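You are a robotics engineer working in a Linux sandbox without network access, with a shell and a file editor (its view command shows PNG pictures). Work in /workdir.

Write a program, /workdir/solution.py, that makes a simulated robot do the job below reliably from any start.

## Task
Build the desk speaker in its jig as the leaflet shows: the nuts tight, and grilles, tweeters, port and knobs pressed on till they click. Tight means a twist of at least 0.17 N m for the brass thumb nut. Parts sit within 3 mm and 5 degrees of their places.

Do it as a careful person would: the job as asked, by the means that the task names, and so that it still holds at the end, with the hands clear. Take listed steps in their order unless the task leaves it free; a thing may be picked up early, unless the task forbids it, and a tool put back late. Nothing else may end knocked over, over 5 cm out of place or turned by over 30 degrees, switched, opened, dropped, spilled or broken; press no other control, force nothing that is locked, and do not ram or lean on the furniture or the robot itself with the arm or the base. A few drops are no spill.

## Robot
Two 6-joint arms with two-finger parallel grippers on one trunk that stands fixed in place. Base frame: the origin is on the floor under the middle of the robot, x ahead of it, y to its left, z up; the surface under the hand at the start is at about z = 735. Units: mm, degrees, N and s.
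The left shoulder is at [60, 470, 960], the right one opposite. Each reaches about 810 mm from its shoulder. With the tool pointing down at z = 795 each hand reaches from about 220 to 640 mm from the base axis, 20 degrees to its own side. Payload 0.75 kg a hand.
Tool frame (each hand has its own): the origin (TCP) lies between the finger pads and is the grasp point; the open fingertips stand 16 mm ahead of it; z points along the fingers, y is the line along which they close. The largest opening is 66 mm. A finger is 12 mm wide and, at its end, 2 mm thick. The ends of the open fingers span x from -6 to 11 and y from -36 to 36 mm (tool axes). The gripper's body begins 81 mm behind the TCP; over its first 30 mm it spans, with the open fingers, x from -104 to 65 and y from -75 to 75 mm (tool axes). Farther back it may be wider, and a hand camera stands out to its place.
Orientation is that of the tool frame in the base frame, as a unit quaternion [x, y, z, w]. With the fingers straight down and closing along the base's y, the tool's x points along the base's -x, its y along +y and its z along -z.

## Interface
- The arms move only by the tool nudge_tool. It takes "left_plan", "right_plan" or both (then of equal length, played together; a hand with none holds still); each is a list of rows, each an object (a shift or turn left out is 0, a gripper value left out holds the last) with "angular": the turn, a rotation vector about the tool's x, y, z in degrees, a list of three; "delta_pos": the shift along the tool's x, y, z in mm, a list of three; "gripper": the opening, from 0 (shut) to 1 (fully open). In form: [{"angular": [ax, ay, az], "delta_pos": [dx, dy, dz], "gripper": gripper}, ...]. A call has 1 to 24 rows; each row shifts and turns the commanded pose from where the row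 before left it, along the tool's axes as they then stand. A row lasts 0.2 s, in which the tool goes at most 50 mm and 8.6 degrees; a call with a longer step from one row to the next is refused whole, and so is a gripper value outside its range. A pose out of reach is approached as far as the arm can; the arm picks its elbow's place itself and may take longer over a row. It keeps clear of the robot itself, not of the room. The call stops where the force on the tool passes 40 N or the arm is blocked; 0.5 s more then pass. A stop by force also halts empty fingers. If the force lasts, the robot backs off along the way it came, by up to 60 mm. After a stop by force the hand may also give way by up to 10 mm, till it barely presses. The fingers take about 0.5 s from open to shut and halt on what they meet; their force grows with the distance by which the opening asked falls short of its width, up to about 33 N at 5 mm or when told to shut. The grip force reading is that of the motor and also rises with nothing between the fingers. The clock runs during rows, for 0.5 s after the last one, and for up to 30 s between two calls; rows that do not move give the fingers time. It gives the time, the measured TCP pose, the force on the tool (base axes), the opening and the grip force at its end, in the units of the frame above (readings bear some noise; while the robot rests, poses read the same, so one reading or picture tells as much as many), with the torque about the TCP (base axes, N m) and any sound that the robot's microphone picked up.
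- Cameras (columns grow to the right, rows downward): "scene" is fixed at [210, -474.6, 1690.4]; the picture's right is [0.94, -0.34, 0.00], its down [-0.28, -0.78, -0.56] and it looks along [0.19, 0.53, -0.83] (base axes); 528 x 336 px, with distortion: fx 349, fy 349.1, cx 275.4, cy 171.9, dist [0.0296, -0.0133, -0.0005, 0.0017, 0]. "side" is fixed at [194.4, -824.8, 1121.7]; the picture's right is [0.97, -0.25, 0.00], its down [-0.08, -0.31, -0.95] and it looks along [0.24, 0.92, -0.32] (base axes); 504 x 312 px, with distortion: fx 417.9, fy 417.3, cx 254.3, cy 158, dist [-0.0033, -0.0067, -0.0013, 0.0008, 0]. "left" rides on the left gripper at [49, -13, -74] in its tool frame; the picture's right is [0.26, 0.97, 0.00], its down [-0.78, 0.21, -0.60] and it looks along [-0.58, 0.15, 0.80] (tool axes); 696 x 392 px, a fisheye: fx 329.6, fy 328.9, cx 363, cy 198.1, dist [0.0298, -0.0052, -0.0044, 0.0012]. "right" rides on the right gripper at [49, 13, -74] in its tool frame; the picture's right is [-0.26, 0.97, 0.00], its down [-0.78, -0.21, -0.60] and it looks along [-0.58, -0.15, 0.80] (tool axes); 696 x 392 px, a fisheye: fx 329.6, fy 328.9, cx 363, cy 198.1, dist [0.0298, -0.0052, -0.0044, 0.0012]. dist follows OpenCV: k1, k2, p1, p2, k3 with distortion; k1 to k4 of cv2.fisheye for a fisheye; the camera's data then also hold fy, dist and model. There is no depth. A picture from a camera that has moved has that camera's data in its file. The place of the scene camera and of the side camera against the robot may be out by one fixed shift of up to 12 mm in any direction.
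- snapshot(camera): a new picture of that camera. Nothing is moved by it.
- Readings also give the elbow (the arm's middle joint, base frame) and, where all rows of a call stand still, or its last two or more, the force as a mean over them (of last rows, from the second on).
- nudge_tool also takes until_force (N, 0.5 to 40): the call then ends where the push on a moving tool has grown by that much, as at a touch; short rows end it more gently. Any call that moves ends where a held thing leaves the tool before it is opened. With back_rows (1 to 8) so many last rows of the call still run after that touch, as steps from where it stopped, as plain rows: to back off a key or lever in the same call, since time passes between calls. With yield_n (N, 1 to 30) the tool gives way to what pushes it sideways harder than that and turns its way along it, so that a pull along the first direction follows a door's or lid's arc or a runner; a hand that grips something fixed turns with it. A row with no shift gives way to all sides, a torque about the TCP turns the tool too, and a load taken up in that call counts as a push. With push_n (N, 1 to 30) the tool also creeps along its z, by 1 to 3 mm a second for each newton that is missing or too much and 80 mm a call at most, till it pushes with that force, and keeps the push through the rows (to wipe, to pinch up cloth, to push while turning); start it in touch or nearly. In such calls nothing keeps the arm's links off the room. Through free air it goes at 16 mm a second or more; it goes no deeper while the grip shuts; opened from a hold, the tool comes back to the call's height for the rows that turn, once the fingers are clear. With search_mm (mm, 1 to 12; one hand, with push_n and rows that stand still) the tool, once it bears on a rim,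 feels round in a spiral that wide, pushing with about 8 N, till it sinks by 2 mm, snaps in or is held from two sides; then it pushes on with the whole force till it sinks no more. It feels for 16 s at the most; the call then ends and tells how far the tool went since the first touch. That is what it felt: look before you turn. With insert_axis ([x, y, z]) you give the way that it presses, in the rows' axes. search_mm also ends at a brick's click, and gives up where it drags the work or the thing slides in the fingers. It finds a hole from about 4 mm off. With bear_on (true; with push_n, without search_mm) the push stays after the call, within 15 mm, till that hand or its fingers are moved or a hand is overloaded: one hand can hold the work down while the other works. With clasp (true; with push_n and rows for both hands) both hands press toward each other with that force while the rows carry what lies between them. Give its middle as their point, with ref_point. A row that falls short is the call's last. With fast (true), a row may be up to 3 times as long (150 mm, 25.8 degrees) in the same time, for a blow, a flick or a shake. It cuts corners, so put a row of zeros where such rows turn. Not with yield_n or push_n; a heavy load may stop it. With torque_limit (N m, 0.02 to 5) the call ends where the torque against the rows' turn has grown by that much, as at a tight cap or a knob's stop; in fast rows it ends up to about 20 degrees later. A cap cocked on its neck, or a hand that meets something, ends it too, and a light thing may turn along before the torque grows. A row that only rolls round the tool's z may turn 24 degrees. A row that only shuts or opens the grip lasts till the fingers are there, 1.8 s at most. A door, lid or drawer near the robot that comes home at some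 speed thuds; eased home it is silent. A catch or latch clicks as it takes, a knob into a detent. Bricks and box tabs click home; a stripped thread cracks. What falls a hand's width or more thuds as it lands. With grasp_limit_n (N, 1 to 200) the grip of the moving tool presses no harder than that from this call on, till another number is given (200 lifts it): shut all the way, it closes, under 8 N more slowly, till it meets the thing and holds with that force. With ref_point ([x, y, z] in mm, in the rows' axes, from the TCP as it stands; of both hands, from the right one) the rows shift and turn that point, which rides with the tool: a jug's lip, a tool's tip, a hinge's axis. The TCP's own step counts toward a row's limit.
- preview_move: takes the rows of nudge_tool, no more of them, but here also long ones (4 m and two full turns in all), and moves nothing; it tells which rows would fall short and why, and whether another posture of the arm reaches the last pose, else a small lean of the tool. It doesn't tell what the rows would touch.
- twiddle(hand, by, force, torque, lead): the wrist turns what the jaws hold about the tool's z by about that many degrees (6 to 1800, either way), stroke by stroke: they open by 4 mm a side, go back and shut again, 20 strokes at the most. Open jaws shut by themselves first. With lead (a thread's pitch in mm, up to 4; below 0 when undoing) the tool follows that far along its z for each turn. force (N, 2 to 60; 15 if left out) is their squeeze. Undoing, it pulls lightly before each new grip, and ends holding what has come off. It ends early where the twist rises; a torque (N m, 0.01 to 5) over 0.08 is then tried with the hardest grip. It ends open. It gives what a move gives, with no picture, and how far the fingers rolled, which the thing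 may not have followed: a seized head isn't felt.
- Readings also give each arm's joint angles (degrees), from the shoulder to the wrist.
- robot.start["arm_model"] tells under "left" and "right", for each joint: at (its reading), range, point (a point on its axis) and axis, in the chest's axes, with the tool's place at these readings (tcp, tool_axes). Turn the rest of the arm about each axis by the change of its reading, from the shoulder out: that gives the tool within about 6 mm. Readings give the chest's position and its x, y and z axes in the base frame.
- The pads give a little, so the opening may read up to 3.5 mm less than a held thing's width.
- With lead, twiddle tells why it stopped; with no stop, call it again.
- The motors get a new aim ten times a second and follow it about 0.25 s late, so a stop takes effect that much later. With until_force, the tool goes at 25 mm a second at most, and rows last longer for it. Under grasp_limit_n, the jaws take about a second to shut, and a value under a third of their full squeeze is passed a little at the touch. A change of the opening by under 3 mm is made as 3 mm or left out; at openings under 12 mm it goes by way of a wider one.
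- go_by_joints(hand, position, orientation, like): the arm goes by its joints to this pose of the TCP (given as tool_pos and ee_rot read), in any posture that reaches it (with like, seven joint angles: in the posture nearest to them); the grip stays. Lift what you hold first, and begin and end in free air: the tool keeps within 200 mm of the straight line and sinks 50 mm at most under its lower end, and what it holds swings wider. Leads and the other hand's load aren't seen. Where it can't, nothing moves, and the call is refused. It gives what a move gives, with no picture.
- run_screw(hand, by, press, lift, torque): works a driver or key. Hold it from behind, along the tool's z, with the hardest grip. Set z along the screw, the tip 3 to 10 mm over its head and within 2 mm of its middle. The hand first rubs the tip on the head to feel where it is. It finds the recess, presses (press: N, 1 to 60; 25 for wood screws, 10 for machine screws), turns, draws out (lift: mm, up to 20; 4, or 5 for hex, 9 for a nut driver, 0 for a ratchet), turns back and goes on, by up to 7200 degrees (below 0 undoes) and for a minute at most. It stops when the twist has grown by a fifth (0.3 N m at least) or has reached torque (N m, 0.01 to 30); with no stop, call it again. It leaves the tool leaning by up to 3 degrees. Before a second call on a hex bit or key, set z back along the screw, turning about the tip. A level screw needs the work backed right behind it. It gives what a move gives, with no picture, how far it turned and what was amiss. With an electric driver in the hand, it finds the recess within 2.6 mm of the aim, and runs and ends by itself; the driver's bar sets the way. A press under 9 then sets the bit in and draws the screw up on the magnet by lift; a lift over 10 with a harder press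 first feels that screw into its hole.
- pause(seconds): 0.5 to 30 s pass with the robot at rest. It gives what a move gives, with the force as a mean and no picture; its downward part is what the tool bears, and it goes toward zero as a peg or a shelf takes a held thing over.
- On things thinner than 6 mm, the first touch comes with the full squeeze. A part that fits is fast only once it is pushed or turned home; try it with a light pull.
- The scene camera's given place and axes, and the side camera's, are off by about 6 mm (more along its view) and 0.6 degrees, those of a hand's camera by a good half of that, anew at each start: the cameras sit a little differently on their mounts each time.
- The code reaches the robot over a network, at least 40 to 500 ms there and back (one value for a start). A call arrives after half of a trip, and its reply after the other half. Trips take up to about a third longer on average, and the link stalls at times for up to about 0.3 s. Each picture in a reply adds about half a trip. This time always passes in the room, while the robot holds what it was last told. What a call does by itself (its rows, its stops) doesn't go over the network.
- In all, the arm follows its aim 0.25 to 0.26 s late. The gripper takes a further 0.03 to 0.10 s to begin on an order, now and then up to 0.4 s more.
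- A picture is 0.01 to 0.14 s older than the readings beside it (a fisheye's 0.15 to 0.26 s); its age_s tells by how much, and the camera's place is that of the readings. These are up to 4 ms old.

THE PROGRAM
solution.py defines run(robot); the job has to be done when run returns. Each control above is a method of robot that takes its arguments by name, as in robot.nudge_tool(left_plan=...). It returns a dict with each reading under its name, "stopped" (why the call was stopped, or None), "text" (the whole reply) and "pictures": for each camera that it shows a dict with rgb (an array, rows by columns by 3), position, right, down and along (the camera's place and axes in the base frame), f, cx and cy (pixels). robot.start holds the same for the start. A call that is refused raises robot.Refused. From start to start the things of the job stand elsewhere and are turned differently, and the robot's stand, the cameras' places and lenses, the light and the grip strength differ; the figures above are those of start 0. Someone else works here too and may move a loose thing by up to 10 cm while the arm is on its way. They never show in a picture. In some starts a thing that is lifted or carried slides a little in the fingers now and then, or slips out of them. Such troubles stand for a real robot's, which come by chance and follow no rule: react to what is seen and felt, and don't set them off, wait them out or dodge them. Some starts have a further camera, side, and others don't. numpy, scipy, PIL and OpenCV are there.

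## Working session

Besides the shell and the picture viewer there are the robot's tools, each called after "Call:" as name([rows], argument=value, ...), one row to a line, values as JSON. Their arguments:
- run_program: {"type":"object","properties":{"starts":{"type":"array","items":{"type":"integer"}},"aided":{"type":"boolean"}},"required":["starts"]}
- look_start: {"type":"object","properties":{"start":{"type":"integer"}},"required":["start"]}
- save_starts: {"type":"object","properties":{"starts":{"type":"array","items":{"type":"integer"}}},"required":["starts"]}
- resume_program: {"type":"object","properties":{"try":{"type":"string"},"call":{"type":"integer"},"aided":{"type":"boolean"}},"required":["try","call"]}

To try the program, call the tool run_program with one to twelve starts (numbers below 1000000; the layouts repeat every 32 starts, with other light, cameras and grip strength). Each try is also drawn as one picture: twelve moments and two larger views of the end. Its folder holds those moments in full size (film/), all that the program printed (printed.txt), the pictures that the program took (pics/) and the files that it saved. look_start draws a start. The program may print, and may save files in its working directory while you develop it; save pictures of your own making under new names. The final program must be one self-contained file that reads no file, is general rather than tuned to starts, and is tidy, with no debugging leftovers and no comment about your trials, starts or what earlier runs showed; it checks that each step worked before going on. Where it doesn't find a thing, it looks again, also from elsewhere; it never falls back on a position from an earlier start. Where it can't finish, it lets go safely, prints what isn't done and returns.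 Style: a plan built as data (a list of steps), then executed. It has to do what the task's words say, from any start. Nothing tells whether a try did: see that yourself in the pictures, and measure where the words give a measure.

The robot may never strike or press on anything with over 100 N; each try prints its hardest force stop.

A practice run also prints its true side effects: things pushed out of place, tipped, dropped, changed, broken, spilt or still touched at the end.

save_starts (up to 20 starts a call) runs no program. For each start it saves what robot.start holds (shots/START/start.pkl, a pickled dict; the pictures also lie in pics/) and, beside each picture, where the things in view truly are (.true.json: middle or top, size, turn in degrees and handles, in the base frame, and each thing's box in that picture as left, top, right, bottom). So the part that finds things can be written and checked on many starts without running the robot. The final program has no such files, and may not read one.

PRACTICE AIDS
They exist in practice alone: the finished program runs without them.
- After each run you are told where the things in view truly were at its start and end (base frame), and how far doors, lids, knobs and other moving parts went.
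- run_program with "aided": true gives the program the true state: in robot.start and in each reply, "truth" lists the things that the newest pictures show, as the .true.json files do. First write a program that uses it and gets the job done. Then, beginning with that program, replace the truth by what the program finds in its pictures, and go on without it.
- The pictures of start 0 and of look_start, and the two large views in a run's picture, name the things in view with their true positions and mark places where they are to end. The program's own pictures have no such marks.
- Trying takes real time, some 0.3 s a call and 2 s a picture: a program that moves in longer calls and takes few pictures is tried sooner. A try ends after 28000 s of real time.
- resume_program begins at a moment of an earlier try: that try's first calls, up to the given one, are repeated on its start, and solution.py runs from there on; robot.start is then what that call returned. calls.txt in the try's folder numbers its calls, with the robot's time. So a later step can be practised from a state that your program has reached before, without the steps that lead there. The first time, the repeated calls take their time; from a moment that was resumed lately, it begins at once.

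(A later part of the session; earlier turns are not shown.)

```bash
cd /workdir/runs; for s in 14 15 22 28; do echo "== $s"; grep -E "LEG|TROUBLE|LOST|FAILED|lacking|unsnapped|catches" 016_start$s/trace.txt | cut -c1-150 | head -24; done; cat /workdir/tmp/ct.py /workdir/tmp/cs.sh
```

```text
== 14
18 32s lacking ['battery']
51 126s FAILED battery no battery is to be seen
51 126s LEG amplifier 10.50 lay_in left -10 0 [353.2 142.5 735.0] -60.01 [504.3 83.5 743.1] -179.69
53 133s LOST amplifier it is not where it was
56 137s LEG amplifier 4.95 lay_in left -10 0 [312.2 210.2 735.8] -57.83 [504.3 83.5 743.1] -179.69
81 188s LEG divider 0.72 slide_in left 0 0 [540.3 340.6 740.0] -89.76 [473.6 41.4 743.1] 0.31
107 240s LEG divider 0.69 slide_in left 0 0 [584.3 340.8 740.0] -89.76 [473.1 125.4 743.1] 0.31
136 296s LEG pad 9.58 set_down left 0 0 [538.4 477.2 735.0] 0.77 [283.3 0.00 735.0] -60.00
150 328s LEG pad 4.58 bed_down right 16 0 [284.3 -2.22 735.0] 120.04 [473.8 -1.14 743.1] -0.25
182 387s LEG pad 1.99 bed_down left 0 0 [564.2 563.2 735.0] 18.82 [472.9 167.9 743.1] 0.31
208 437s LEG baffle 3.16 lay_in left 8 0 [402.5 410.9 755.0] -89.71 [473.3 83.4 804.0] -89.69
234 482s LEG nut 3.27 screw_on left 0 225 [287.7 80.1 735.0] -60.00 [422.7 203.1 813.0] 75.31
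299 620s LEG nut 4.16 screw_on left 8 240 [289.9 -82.8 735.0] -60.00 [522.7 203.6 813.0] 90.31
344 713s TROUBLE nut the left arm was stopped on its way
350 723s LEG nut 3.56 screw_on left 0 210 [525.8 204.6 818.1] -30.00 [522.7 203.6 813.0] 60.31
517 1022s TROUBLE nut it does not get tight
517 1022s LEG nut 3.56 screw_on left 0 210 [523.1 204.4 825.3] -24.63 [522.7 203.6 813.0] 60.31
520 1028s LOST nut it is not where it was
523 1031s LEG nut 5.72 screw_on left 0 135 [522.8 203.7 814.0] -75.00 [522.7 203.6 813.0] -44.69
795 1488s TROUBLE nut it does not get tight
795 1488s LEG nut 5.71 screw_on left 0 135 [521.9 205.5 826.2] -74.30 [522.7 203.6 813.0] -44.69
797 1494s LOST nut it is not where it was
836 1558s FAILED nut no nut is to be seen
836 1558s LEG nut 4.32 screw_on right 0 225 [255.9 -144.4 735.0] 45.00 [424.0 -36.9 813.0] 165.31
== 15
18 32s lacking []
18 32s LEG battery 48.83 lay_in left 16 0 [590.2 144.1 735.0] -85.10 [453.5 80.2 743.1] -87.71
25 79s LOST battery the fingers did not get hold of it
28 84s LEG battery 54.78 lay_in left 20 0 [589.6 142.6 734.2] -84.91 [453.5 80.2 743.1] -87.17
34 98s LOST battery the fingers did not get hold of it
37 104s LEG battery 56.11 lay_in left -10 0 [589.4 142.6 734.4] 95.13 [453.5 80.2 743.1] 91.49
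44 120s LOST battery the fingers did not get hold of it
48 129s LEG battery 58.30 lay_in left 20 0 [589.4 142.6 734.7] -85.06 [453.5 80.2 743.1] -87.17
54 143s LOST battery the fingers did not get hold of it
57 148s LEG battery 59.69 lay_in left -20 0 [589.5 142.5 734.5] 95.02 [453.5 80.2 743.1] 92.83
64 165s LOST battery the fingers did not get hold of it
68 174s LEG battery 62.51 lay_in left 20 0 [589.6 142.7 734.5] -84.93 [453.5 80.2 743.1] -87.17
74 187s LOST battery the fingers did not get hold of it
77 193s LEG battery 62.67 lay_in left -10 0 [589.4 142.4 734.3] 95.09 [453.5 80.2 743.1] 91.49
84 209s LOST battery the fingers did not get hold of it
88 218s LEG battery 64.84 lay_in left 8 0 [589.3 142.9 734.7] -85.05 [453.5 80.2 743.1] -88.78
94 231s LOST battery the fingers did not get hold of it
97 237s LEG battery 66.56 lay_in left -20 0 [589.5 142.6 734.2] 95.09 [453.5 80.2 743.1] 92.83
104 253s LOST battery the fingers did not get hold of it
108 262s FAILED battery the battery could not be fitted
108 262s LEG amplifier 7.40 lay_in left 28 0 [358.6 176.5 735.0] 66.96 [510.5 80.4 743.1] 0.17
128 304s LEG divider 0.71 slide_in left 0 0 [547.3 330.5 740.0] -90.15 [479.6 38.3 743.1] 0.17
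157 362s LEG divider 0.68 slide_in left 0 0 [591.3 330.3 740.0] -90.15 [479.4 122.3 743.1] 0.17
188 424s LEG pad 13.28 set_down left 0 0 [563.3 437.7 735.0] 0.48 [339.5 140.0 735.0] -120.00
== 22
18 32s lacking []
18 32s LEG battery 3.11 lay_in left 8 0 [335.4 215.9 735.0] -120.41 [452.1 79.6 743.1] -89.11
42 108s LEG amplifier 3.67 lay_in left 8 0 [340.1 58.8 735.0] -115.79 [509.1 79.4 743.1] -0.17
44 112s LOST amplifier it is not where it was
47 117s LEG amplifier 3.75 lay_in left 24 0 [317.1 152.1 735.0] -134.87 [509.1 79.4 743.1] -0.17
70 172s LEG divider 0.72 slide_in left 0 0 [547.9 336.2 740.0] -90.21 [477.9 37.5 743.1] -0.17
99 229s LEG divider 0.69 slide_in left 0 0 [591.9 336.1 740.0] -90.21 [478.2 121.5 743.1] -0.17
129 290s LEG pad 9.62 set_down left 0 0 [563.8 456.9 735.0] 1.00 [288.1 80.0 735.0] -90.00
143 324s LEG pad 4.55 bed_down right 16 0 [288.6 79.8 735.0] 90.04 [477.8 -4.99 743.1] -0.73
170 376s LEG pad 1.94 bed_down left 0 0 [564.9 545.1 735.0] -41.44 [478.3 164.0 743.1] -0.17
195 424s LEG baffle 3.11 lay_in left 8 0 [408.2 407.7 755.0] -90.15 [478.1 79.5 804.0] -90.17
222 474s LEG nut 3.29 screw_on left 0 225 [265.9 13.4 735.0] -60.00 [428.4 199.7 813.0] 74.83
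285 622s LEG nut 5.47 screw_on left 20 210 [309.6 -125.1 735.0] -60.00 [528.4 199.4 813.0] 74.83
353 801s LEG nut 3.32 screw_on right 0 225 [365.1 -94.4 735.0] 45.00 [427.7 -40.3 813.0] 164.83
384 861s LOST nut it slipped out of the fingers
388 866s LEG nut 3.32 screw_on right 0 225 [428.8 -39.3 814.9] 45.00 [427.7 -40.3 813.0] 164.83
431 952s TROUBLE nut the cabinet does not show
431 952s LEG nut 3.58 screw_on right 0 195 [425.5 -41.9 818.6] 45.00 [427.7 -40.3 813.0] 134.83
433 955s LOST nut it is not where it was
436 959s LEG nut 6.06 screw_on right 0 135 [345.1 -57.2 734.5] 45.00 [427.7 -40.3 813.0] 29.83
495 1061s TROUBLE nut its thread does not catch
495 1061s LEG nut 6.88 screw_on right 0 105 [343.8 -57.5 735.4] 45.00 [427.7 -40.3 813.0] -0.17
571 1194s TROUBLE nut its thread does not catch
571 1194s LEG nut 8.13 screw_on right 20 180 [345.1 -57.3 735.6] -15.05 [427.7 -40.3 813.0] 134.83
== 28
18 32s lacking []
18 32s LEG battery 8.56 lay_in left 32 0 [336.3 363.3 735.0] 100.57 [493.7 36.3 743.1] -85.14
42 112s LEG amplifier 10.70 set_down left 8 0 [391.4 64.2 735.0] -27.83 [329.7 -40.0 735.0] -30.00
60 147s LEG amplifier 4.73 lay_in left 28 0 [330.3 -40.4 735.0] -29.87 [550.7 36.8 743.1] 0.54
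106 231s LEG divider 3.62 slide_in left 20 0 [629.6 294.4 740.0] -89.42 [520.1 -5.48 743.1] 0.54
126 272s catches [0, 1]
146 312s catches [0, 2]
169 355s catches [0, 3]
190 395s catches [0, 4]
222 453s LEG divider 0.62 slide_in left 0 0 [585.6 294.0 740.0] -89.42 [519.3 78.5 743.1] 0.54
249 507s LEG pad 9.33 set_down left 0 0 [597.4 421.2 735.0] 19.05 [329.7 100.0 735.0] -90.00
263 539s LEG pad 4.18 bed_down right 16 0 [329.7 99.9 735.0] 89.91 [520.5 -48.0 743.1] -0.03
290 590s LEG pad 1.76 bed_down left 0 0 [574.5 509.0 735.0] -5.67 [518.9 121.0 743.1] 0.54
315 639s LEG baffle 4.64 lay_in left 24 0 [447.2 362.4 755.0] -89.57 [519.7 36.5 804.0] -89.46
338 681s LEG nut 3.27 screw_on left 0 225 [327.7 23.8 735.0] -60.00 [468.6 156.0 813.0] 75.54
398 816s LEG nut 7.58 screw_on left 16 120 [312.5 197.6 735.0] 60.00 [568.6 157.0 813.0] 30.54
517 1030s LEG nut 3.31 screw_on right 0 240 [487.7 -264.8 735.0] 30.00 [470.8 -83.9 813.0] 165.54
557 1109s LOST nut it slipped out of the fingers
561 1114s LEG nut 3.31 screw_on right 0 240 [470.4 -83.2 817.5] 45.00 [470.8 -83.9 813.0] 165.54
650 1307s LEG nut 41.58 set_down right 40 30 [647.4 -112.4 735.0] 60.00 [404.7 20.0 735.0] 0.00
666 1338s LEG nut 9.53 screw_on right 32 105 [405.5 21.3 735.0] 0.19 [570.8 -83.0 813.0] 90.54
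688 1378s TROUBLE nut the cabinet does not show
688 1378s LEG nut 11.29 screw_on right 28 90 [405.0 21.5 735.3] 0.18 [570.8 -83.0 813.0] 75.54
708 1414s TROUBLE nut the cabinet does not show
"""ct.py run_start [from [to]] : compact trace"""
import sys,re
r=sys.argv[1]; a=int(sys.argv[2]) if len(sys.argv)>2 else 0; b=int(sys.argv[3]) if len(sys.argv)>3 else 10**9
out=[];cur=''
def nums(s): return [float(x) for x in re.findall(r'-?\d+\.?\d*',s)]
def f(v): return ' '.join(('%.1f'%x).replace('-0.0','0').replace('0.0','0') if abs(x)<.05 else ('%.1f'%x if abs(x)<100 else '%.0f'%x) for x in v)
for l in open(f'/workdir/runs/{r}/trace.txt'):
    m=re.match(r'(\d+) (\d+)s (.*)',l)
    if not m: continue
    c,t,s=int(m[1]),m[2],m[3]
    if not a<=c<=b: continue
    w=s.split()[0]; n=nums(s)
    if w in('places','kind','calibrate','calibration','mount','cabinet','host','down','lean') or 'go_by_j' in s and w=='SAID': continue
    if w=='feed': cur+=' f%.0f/%.0f'%(n[0],n[3]); continue
    if w=='scrub': cur+=' s%.0f'%n[3]; continue
    if w=='held':
        big=max(map(abs,n[2:8]))>2 or (n[8]>n[0]+.12)
        if big: cur+=' held(%.2f %s)'%((n[8],f(n[9:])) if n[8]>n[0]+.12 else (n[0],f(n[2:8])))
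        continue
    if w=='line': cur+=' L'; continue
    if w=='shut': cur+=' shut%.1f'%n[0]; continue
    if w=='sight': cur+=' sight(q%.2f %s)'%(n[2],f(n[3:6]+n[8:])); continue
    if w=='dipped': cur+=' dip(%s)'%f(n[:3]); continue
    if w=='press': cur+=' p%.0f/%.1f'%(n[0],n[3]); continue
    if w=='stroke': cur+=' st(%.1f %.2f)'%(n[0],n[1]); continue
    if w=='tighten': cur+=' t%.0f/%.2f'%(n[0],n[1]); continue
    if w=='seated': cur+=' seat(q%.2f %s)'%(n[2],f(n[3:])); continue
    if w=='CHECK': continue
    s=re.sub(r'(-?\d+\.\d)\d',r'\1',s)
    if w=='LEG': out.append(cur); cur='%d %ss %s'%(c,t,s[4:150])
    else: cur+=' |%d %s|'%(c,s[:150])
out.append(cur); print('\n'.join(x for x in out if x))
#!/bin/bash
# cs.sh run kindregex starts...
r=$1; k=$2; shift; shift
for s in "$@"; do echo "== $s"; python ct.py ${r}_start$s | grep -E "^[0-9]+ [0-9]+s ($k)" | sed -E 's/\|[0-9]+ corner in[^|]*\|//g; s/ \[[-0-9. ]*\] (-?[0-9.]+) \[[-0-9. ]*\] (-?[0-9.]+) / y\1>\2 /; s/\|[0-9]+ far end \[[-0-9.]* [-0-9.]* ([-0-9.]*)\]\|/far\1/g; s/\|[0-9]+ swing ([0-9.]*) ([0-9]*) \[[-0-9.]* [-0-9.]* [-0-9.]* [-0-9.]* ([-0-9.]*) [-0-9.]*\]\|/sw(\1 \2 \3)/g; s/\|[0-9]+ squared \[[-0-9.]* [-0-9.]* ([-0-9.]*)[^|]*\|/SQ\1/g; s/\|[0-9]+ settle \[([-0-9.]* [-0-9.]* [-0-9.]*)[^|]*\|/se(\1)/g' | cut -c1-${W:-1100}; done
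```

```bash
cd /workdir/tmp; python ct.py 016_start14 234 346 | cut -c1-1500; echo; python ct.py 016_start22 353 431 | cut -c1-1500; echo;  python ct.py 016_start28 517 650 | cut -c1-1800; cat q7.py
```

```text
 seat(q0.87 -2.1 1.6 2.1 0.1 0 0)
234 482s nut 3.2 screw_on left 0 225 [287.7 80.1 735.0] -60.0 [422.7 203.1 813.0] 75.3 sight(q0.90 0.3 2.1 1.1 0) sight(q0.81 -0.3 0.2 1.3 0) shut22.4 L L f7/7 f3/4 f0/4 s4 |253 first stroke 225 [1.9 0.8 4.0 1.2 0.1 135.2] -0.0| |254 pulled 1.3| seat(q0.70 0.7 0.7 2.3 1.6 -0.9 0) st(5.4 0.05) st(4.9 0.02) seat(q0.67 0.9 0.9 0.7 1.6 -1.6 0) st(4.8 -0.01) st(4.3 0.05) seat(q0.65 0.8 0.5 0.1 2.0 -1.1 0) st(3.9 0.11) st(3.3 -0.01) seat(q0.68 0.8 0.9 -0.6 1.9 -1.8 0) st(2.4 0.01) t10/0.02 t20/0.05 t30/0.05 t40/0.01 t50/0.06 st(1.9 0.06) seat(q0.63 0.9 0.7 -0.2 1.7 -1.6 0) t10/0.01 t20/0.04 t30/-0.07 t40/0.01 t50/0.02 st(1.2 0.02) t10/-0.06 t20/0.25 t24/0.26 t28/0.22 t32/0.27 t36/0.39
299 620s nut 4.1 screw_on left 8 240 [289.9 -82.8 735.0] -60.0 [522.7 203.6 813.0] 90.3 sight(q0.94 -0.8 1.0 0.4 0) sight(q0.89 -0.2 0.4 0.8 0) shut23.8 L L f10/8 f4/6 f2/6 s6 |318 first stroke 240 [0.9 0.2 5.2 -0.1 0.3 119.9] 0.0| |319 pulled 5.6| L f16/16 f11/11 f7/8 f4/6 s6 |329 first stroke 240 [1.1 0.8 5.5 -0.1 0.4 120.1] 0.0| |330 pulled 5.1| L f12/12 f8/7 f2/6 s6 |339 first stroke 240 [1.3 1.4 5.7 -0.1 0.4 120.3] 0.0| |340 pulled 4.5| |344 SAID nudge_tool stopped in row 9 (left hand): the arm was blocked; the commanded pose is now the measured one stopped in row 9 (left hand): the arm wa| |344 TROUBLE nut the left arm was stopped on its way| f97/101

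353 801s nut 3.3 screw_on right 0 225 [365.1 -94.4 735.0] 45.0 [427.7 -40.3 813.0] 164.8 sight(q0.75 -1.1 -1.5 0.3 0) sight(q0.58 -0.7 -0.1 0.5 0) shut23.5 held(0.72 1.3 0.3 -0.9 2.6 -21.3 0.9) L L f10/12 f7/12 s9 |373 first stroke 225 [-15.7 5.8 3.6 0.3 1.0 137.0] 0.0| |374 pulled 7.1| L L f10/12 f7/11 s9 |384 SAID nudge_tool stopped in row 7 (right hand): the held thing left the tool; the commanded pose is now the measured one stopped in row 7 (right hand):| |384 LOST nut it slipped out of the fingers| |388 look for nut [399.0 -78.8 806.0] True [428.8 -39.3 814.9]|
388 866s nut 3.3 screw_on right 0 225 [428.8 -39.3 814.9] 45.0 [427.7 -40.3 813.0] 164.8 sight(q0.56 -3.5 -2.5 3.9 0) sight(q0.50 -0.8 -0.7 2.3 0) shut22.6 held(0.69 1.3 0.3 -1.4 2.2 -19.5 0.7) L L L f10/11 f7/11 s9 |408 first stroke 225 [0.2 -4.1 3.0 -0.8 5.0 135.3] 0.0| |409 pulled 6.9| f21/21 f16/12 f8/8 f3/6 s6 s6 s6 s14 s6 s6 s7 s6 s7 s6 |431 TROUBLE nut the cabinet does not show|
431 952s nut 3.5 screw_on right 0 195 [425.5 -41.9 818.6] 45.0 [427.7 -40.3 813.0] 134.8

517 1030s nut 3.3 screw_on right 0 240 [487.7 -264.8 735.0] 30.0 [470.8 -83.9 813.0] 165.5 sight(q0.92 -1.6 0.7 0.7 0) sight(q0.80 0.1 0.3 0.5 0) shut23.4 held(0.73 1.9 0.2 -0.9 2.4 -20.6 1.0) L L f8/11 s9 |535 first stroke 240 [3.1 -4.7 8.4 -0.7 0.6 120.1] -0.0| |536 pulled 6.8| L L f11/12 f7/12 s10 |546 first stroke 240 [1.2 -3.6 8.2 -1.0 0.8 120.5] 0.0| |547 pulled 8.0| held(0.77 -1.2 -0.6 3.4 -0.1 -0.2 -0.1) L L f10/9 f5/8 s6 |557 SAID nudge_tool stopped in row 9 (right hand): the held thing left the tool; the commanded pose is now the measured one stopped in row 9 (right hand):| |557 LOST nut it slipped out of the fingers| |561 look for nut [467.6 -101.5 828.7] True [470.4 -83.2 817.5]|
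561 1114s nut 3.3 screw_on right 0 240 [470.4 -83.2 817.5] 45.0 [470.8 -83.9 813.0] 165.5 sight(q0.57 -1.6 -1.1 2.4 0) sight(q0.46 -0.6 -0.4 1.7 0) shut23.8 held(0.75 -1.2 0.2 -0.5 2.5 -22.0 0.9) L L f9/11 f7/11 s9 |579 first stroke 240 [-7.3 6.7 6.2 0.0 4.1 121.3] -0.0| |580 pulled 6.7| L L f10/12 f7/12 s10 |590 first stroke 240 [-5.2 2.0 5.5 -0.3 4.5 120.6] -0.0| |591 pulled 0.6| seat(q0.29 -7.3 -5.1 11.5 -0.6 1.1 0) st(8.3 0.07) seat(q0.32 -7.7 -4.8 8.0 -1.3 2.5 0) st(8.3 0.06) seat(q0.32 -7.4 -5.2 7.5 -1.3 0.7 0) |601 SAID nudge_tool stopped in row 8 (right hand): the held thing left the tool; the commanded pose is now the measured one stopped in row 8 (right hand):| st(8.3 -0.00) seat(q0.30 -7.6 -4.7 7.6 -1.2 1.1 0) st(8.3 0.06) seat(q0.29 -8.8 -3.7 6.5 0.3 2.1 0) st(8.3 0.03) seat(q0.32 -7.9 -3.9 6.2 -1.2 0.9 0) st(8.3 -0.02) seat(q0.36 -7.7 -4.1 5.3 -0.4 1.3 0) |617 SAID nudge_tool stopped in row 9 (right hand): the held thing left the tool; the commanded pose is now the measured one stopped in row 9 (right hand):| st(8.3 -0.03) seat(q0.31 -8.0 -3.9 4.7 -0.3 1.6 0) |625 SAID nudge_tool stopped in row 7 (right hand): the held thing left the tool; the commanded pose is now the measured one stopped in row 7 (right hand):| st(8.3 -0.00) seat(q0.31 -9.1 -4.6 5.5 -0.8 0.8 0) st(8.3 0.01) seat(q0.31 -9.6 -4.3 4.1 -0.3 1.2 0) |635 SAID nudge_tool stopped in row 13 (right hand): the held thing left the tool; the commanded pose is now the measured one stopped in row 13 (right hand| st(8.3 -0.03) seat(q0.35 -8.3 -3.9 3.5 -0.8 1.1 0) st(8.3 0.15) seat(q0.37 -8.5 -2.6 3.3 -0.2 1.6 0) t10/0.29 t14/0.30 t18/0.40
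650 1307s nut 41.5 set_down right 40 30 [647.4 -112.4 735.0] 60.0 [404.7 20.0 735.0] 0.0
import pickle,sys,numpy as np
np.set_printoptions(suppress=True,precision=1,linewidth=200)
r,a,b=sys.argv[1],int(sys.argv[2]),int(sys.argv[3])
L=pickle.load(open(f'/workdir/runs/{r}/log.pkl','rb')); n=0
for e in L:
    if 'name' not in e: continue
    n+=1
    if a<=n<=b and 'reply' in e and e['name']!='snapshot':
        R=e['reply']; kw=e['kw']
        for s in('left','right'):
            if s+'_plan' in kw or kw.get('hand')==s:
                rows=kw.get(s+'_plan',[])
                print(n,e['name'],s,len(rows),'grip',[round(x['gripper']*66,1) for x in rows if 'gripper' in x],'pos',np.array(R[s+'_tool_pos']),'F',np.array(R[s+'_force']),'w',R[s+'_width'],R[s+'_grip_force'],(R['stopped'] or '')[:200], [l for l in R['text'].split('\n') if 'heard' in l])
```

```bash
cd /workdir/tmp; cat t25.py; cat ov.py; grep -E "held nut" ../runs/016_start*/trace.txt | awk '{print $1,$2,$5,$6,$13,$14,$15,$16,$17,$18,$19}' | sed 's/..\/runs\/016_start//; s/\/trace.txt//' | awk '{if ($5>$3+0.05) print}' | head -60
```

```text
from fitsdb import *
run,name,a,b=sys.argv[1],sys.argv[2],int(sys.argv[3]),int(sys.argv[4])
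L=pickle.load(open(f'/workdir/runs/{run}/log.pkl','rb')); n=0
for e in L:
    if 'name' in e:
        n+=1
        if a<=n<=b and 'reply' in e and e['reply'].get('truth'): print(n,[(t['centre'],t.get('yaw'),t.get('tilt'),t.get('foot_top_z')) for t in e['reply']['truth'] if name in t['name']])
    elif e.get('fit') in('held','seated') and a<=e['call']<=b: T=e['poses'][0]; print('    est',T[:3,3].round(1),rotvec(T[:3,:3]).round(1), 'tip in part',apply(inv(T)@e['tool'],TIP).round(1))
import sys,cv2,numpy as np
# ov.py run cols name... (overlay jpgs; optional crop via env C=x0,y0,x1,y1 ; scale S)
import os
run=sys.argv[1]; cols=int(sys.argv[2]); ims=[]
S=float(os.environ.get('S',0.6)); C=os.environ.get('C')
import glob
for n in sys.argv[3:]:
    r=run
    if '/' in n: r,n=n.split('/'); r=run.split('_')[0]+'_start'+r
    num,_,tag=n.partition('_')
    f=sorted(glob.glob(f'/workdir/runs/{r}/o{int(num):04d}_{tag}*.jpg'))[-1]
    im=cv2.imread(f)
    if C: x0,y0,x1,y1=map(int,C.split(',')); im=im[y0:y1,x0:x1]
    im=cv2.resize(im,None,fx=S,fy=S,interpolation=cv2.INTER_AREA)
    cv2.putText(im,r[-2:].strip('t')+' '+os.path.basename(f)[1:-4],(4,16),0,.5,(0,255,255),1,cv2.LINE_AA); ims.append(im)
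while len(ims)%cols: ims.append(ims[0]*0)
cv2.imwrite('/workdir/tmp/a.png',np.vstack([np.hstack(ims[i:i+cols]) for i in range(0,len(ims),cols)]))
11:391 792s 0.55 33 0.61 [1.51 0.50 -1.20 2.51 -19.1 0.78]
13:349 706s 0.62 40 0.71 [0.10 0.08 -0.15 1.27 -1.23 0.04]
14:533 1046s 0.62 36 0.83 [0.90 -0.42 -0.23 -1.99 -20.3 -0.77]
14:535 1049s 0.30 0 0.83 [-7.53 0.38 -1.82 0.07 -2.49 0.04]
14:847 1578s 0.56 33 0.71 [1.47 0.42 -1.13 2.90 -20.7 1.02]
14:935 1740s 0.57 36 0.70 [2.24 0.58 -1.30 3.40 -19.9 1.04]
14:938 1746s 0.69 36 0.76 [-1.77 -0.52 1.97 -0.37 21.4 0.00]
14:1029 1912s 0.60 38 0.66 [0.33 -0.10 0.09 1.13 -1.17 0.03]
14:1120 2077s 0.52 32 0.58 [1.45 0.98 -1.83 1.68 -0.06 -0.97]
15:727 1536s 0.63 38 0.69 [1.17 -0.49 -2.03 -1.36 -20.4 -0.51]
15:746 1572s 0.62 37 0.69 [1.30 -0.51 -2.84 -1.30 -20.0 -0.77]
15:765 1607s 0.62 37 0.70 [1.29 -0.22 -1.54 -3.75 -18.9 -1.18]
15:803 1673s 0.65 39 0.74 [1.34 -0.45 -2.26 -1.76 -19.4 -0.50]
15:822 1707s 0.58 34 0.74 [0.81 -0.52 -2.27 -2.19 -18.8 -0.72]
15:825 1714s 0.81 42 0.93 [-0.55 0.57 1.62 1.60 18.8 -0.07]
15:840 1741s 0.62 37 0.74 [1.39 -0.42 -2.32 -2.54 -19.0 -0.76]
15:843 1748s 0.80 39 0.93 [-1.06 0.34 2.32 2.51 18.9 -0.03]
15:878 1812s 0.47 28 0.74 [2.54 -0.64 -2.35 -0.15 -17.9 -0.01]
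15:882 1823s 0.64 37 0.90 [-0.65 0.68 2.17 -0.11 18.4 0.02]
15:898 1852s 0.50 30 0.77 [1.04 -0.68 -2.09 -0.22 -19.4 0.03]
15:902 1861s 0.66 37 0.92 [-0.72 0.70 1.35 1.02 19.5 -0.09]
15:917 1889s 0.54 32 0.74 [1.00 -0.70 -1.75 -0.46 -19.6 0.01]
15:920 1896s 0.77 44 0.97 [-0.58 0.76 1.26 1.01 19.3 -0.11]
15:935 1923s 0.58 34 0.70 [1.48 -0.58 -2.23 -2.82 -16.2 -0.63]
15:938 1929s 0.63 39 0.95 [-0.85 0.66 1.70 0.42 14.9 -0.15]
15:953 1955s 0.51 30 0.64 [1.56 -0.55 -2.67 -2.16 -17.0 -0.47]
15:956 1962s 0.68 40 0.90 [-0.83 0.57 2.02 0.82 17.3 -0.10]
15:971 1988s 0.46 27 0.76 [1.59 -0.41 -2.82 -3.68 -16.6 -0.95]
15:974 1994s 0.83 52 0.93 [-0.97 0.35 2.23 2.97 17.3 -0.04]
15:1266 2523s 0.76 45 0.84 [3.36 0.36 -5.45 0.56 0.86 -0.47]
15:1354 2695s 0.49 31 0.56 [5.73 0.81 -8.20 -0.71 2.52 0.20]
15:1403 2797s 0.74 45 0.83 [2.38 0.25 -3.68 0.18 0.83 -0.23]
22:299 649s 0.67 40 0.75 [0.01 0.08 -0.13 -0.87 -0.76 0.25]
22:366 827s 0.57 34 0.72 [1.32 0.26 -0.86 2.61 -21.3 0.93]
22:399 885s 0.52 30 0.69 [1.30 0.28 -1.43 2.18 -19.5 0.73]
22:403 890s 0.68 32 0.74 [0.20 0.04 -0.21 0.10 1.05 0.04]
22:412 909s 0.67 30 0.73 [0.02 0.14 -0.34 0.31 -0.17 0.14]
22:446 974s 0.82 47 0.91 [0.13 0.02 -1.19 -0.45 -0.73 -0.01]
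22:508 1080s 0.64 37 0.78 [1.84 0.50 -1.56 2.13 -20.9 0.56]
22:523 1105s 0.59 27 0.65 [0.35 -0.02 -0.62 0.78 -0.07 0.29]
28:529 1055s 0.56 34 0.73 [1.93 0.25 -0.91 2.38 -20.6 0.98]
28:531 1058s 0.67 35 0.77 [-0.00 0.03 -0.09 0.93 -0.26 0.35]
28:572 1132s 0.60 36 0.75 [-1.17 0.18 -0.48 2.48 -22.0 0.94]
28:797 1568s 0.73 45 0.81 [-0.96 -0.19 0.32 2.13 -1.21 -0.66]
30:425 917s 0.56 37 0.73 [1.93 0.39 -1.89 3.42 -18.2 0.99]
30:446 956s 0.30 0 0.71 [-6.04 0.17 -5.25 0.60 -4.12 0.25]
30:481 1025s 0.60 35 0.72 [1.72 0.47 -1.81 2.92 -18.4 0.85]
30:513 1082s 0.65 41 0.75 [-0.28 0.45 1.19 3.06 -19.0 0.88]
31:327 727s 0.68 41 0.74 [0.68 0.16 -1.34 1.38 -0.49 0.01]
31:329 730s 0.65 39 0.72 [0.19 0.06 -0.37 1.94 1.33 -0.05]
6:674 1344s 0.54 33 0.69 [1.18 0.41 0.26 2.49 -22.1 0.92]
6:695 1385s 0.67 31 0.78 [0.37 -0.12 0.21 0.04 1.35 0.02]
6:725 1443s 0.61 35 0.67 [-0.15 0.01 0.12 0.93 3.62 -0.06]
8:292 606s 0.69 43 0.76 [0.01 -0.10 0.22 -0.62 -0.95 -0.00]
8:427 925s 0.54 34 0.73 [2.38 0.58 -2.22 2.14 -20.2 0.85]
8:429 928s 0.69 35 0.78 [-0.04 -0.00 -0.06 0.41 -0.30 0.15]
```

```bash
cd /workdir/tmp; ls ../runs/016_start22/o03[5-7]*; ls ../runs/016_start28/o05[2-5]*
```

```text
../runs/016_start22/o0357_sight.jpg
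../runs/016_start22/o0359_sight.jpg
../runs/016_start22/o0366_held.jpg
../runs/016_start22/o0366_host.jpg
../runs/016_start22/o0368_held.jpg
../runs/016_start22/o0368_host.jpg
../runs/016_start22/o0377_held.jpg
../runs/016_start22/o0377_host.jpg
../runs/016_start22/o0379_held.jpg
../runs/016_start22/o0379_host.jpg
../runs/016_start28/o0520_sight.jpg
../runs/016_start28/o0522_sight.jpg
../runs/016_start28/o0529_held.jpg
../runs/016_start28/o0529_host.jpg
../runs/016_start28/o0531_held.jpg
../runs/016_start28/o0531_host.jpg
../runs/016_start28/o0539_held.jpg
../runs/016_start28/o0539_host.jpg
../runs/016_start28/o0541_held.jpg
../runs/016_start28/o0541_host.jpg
../runs/016_start28/o0550_held.jpg
../runs/016_start28/o0550_host.jpg
../runs/016_start28/o0552_held.jpg
../runs/016_start28/o0552_host.jpg
```

```bash
cd /workdir/tmp; S=0.9 C=480,220,960,620 python ov.py 016_start22 3 366_held 368_held 377_held 28/529_held 28/531_held 28/550_held; python t25.py 016_start22 nut 364 386 | cut -c1-260 | grep -E "est|^36[68]|^37[3479]|^38[456]"
```

```text
366 [([591.0, 5.0, 741.0], 19.0, 0, [735.0, 748.0]), ([430.0, -40.0, 850.0], -51.0, 0, [844.0, 857.0]), ([430.0, 201.0, 820.0], -20.0, 0, [814.0, 827.0]), ([530.0, 201.0, 820.0], 10.0, 0, [814.0, 827.0])]
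    est [427.5 -39.5 845.2] [ 7.9 20.2 -1.1] tip in part [ 3.1 -0.9  1. ]
368 [([591.0, 5.0, 741.0], 19.0, 0, [735.0, 748.0]), ([432.0, -39.0, 833.0], -52.0, 21, [821.0, 845.0]), ([430.0, 201.0, 820.0], -20.0, 0, [814.0, 827.0]), ([530.0, 201.0, 820.0], 10.0, 0, [814.0, 827.0])]
    est [429.9 -38.8 828.5] [0.2 0.5 0. ] tip in part [ 3.3 -0.8  1.1]
373 [([591.0, 5.0, 741.0], 19.0, 0, [735.0, 748.0]), ([418.0, -34.0, 823.0], 89.0, 16, [812.0, 834.0]), ([431.0, 201.0, 820.0], -20.0, 0, [814.0, 827.0]), ([531.0, 201.0, 820.0], 10.0, 0, [814.0, 827.0])]
374 [([591.0, 5.0, 741.0], 19.0, 0, [735.0, 748.0]), ([417.0, -34.0, 830.0], 89.0, 16, [819.0, 841.0]), ([431.0, 201.0, 820.0], -20.0, 0, [814.0, 827.0]), ([531.0, 201.0, 820.0], 10.0, 0, [814.0, 827.0])]
377 [([591.0, 5.0, 741.0], 19.0, 0, [735.0, 748.0]), ([433.0, -40.0, 841.0], -48.0, 17, [830.0, 852.0]), ([431.0, 201.0, 820.0], -20.0, 0, [814.0, 827.0]), ([531.0, 201.0, 820.0], 10.0, 0, [814.0, 827.0])]
    est [431.4 -40.  837.2] [0.3 0.2 0.2] tip in part [ 3.4 -0.9  0.4]
379 [([591.0, 5.0, 741.0], 19.0, 0, [735.0, 748.0]), ([434.0, -39.0, 832.0], -48.0, 17, [821.0, 843.0]), ([431.0, 201.0, 820.0], -20.0, 0, [814.0, 827.0]), ([531.0, 201.0, 820.0], 10.0, 0, [814.0, 827.0])]
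    est [432.8 -38.6 828.8] [ 0.4 -0.1  0.1] tip in part [ 3.3 -0.9  0.1]
384 [([591.0, 5.0, 741.0], 19.0, 0, [735.0, 748.0]), ([429.0, -41.0, 826.0], -165.0, 0, [820.0, 833.0]), ([429.0, 199.0, 820.0], -20.0, 0, [814.0, 827.0]), ([529.0, 199.0, 820.0], 10.0, 0, [814.0, 827.0])]
385 [([591.0, 5.0, 741.0], 19.0, 0, [735.0, 748.0]), ([429.0, -41.0, 826.0], -165.0, 0, [820.0, 833.0]), ([429.0, 199.0, 820.0], -20.0, 0, [814.0, 827.0]), ([529.0, 199.0, 820.0], 10.0, 0, [814.0, 827.0])]
386 [([591.0, 5.0, 741.0], 19.0, 0, [735.0, 748.0]), ([429.0, -41.0, 826.0], -165.0, 0, [820.0, 833.0]), ([429.0, 199.0, 820.0], -20.0, 0, [814.0, 827.0]), ([529.0, 199.0, 820.0], 10.0, 0, [814.0, 827.0])]
```

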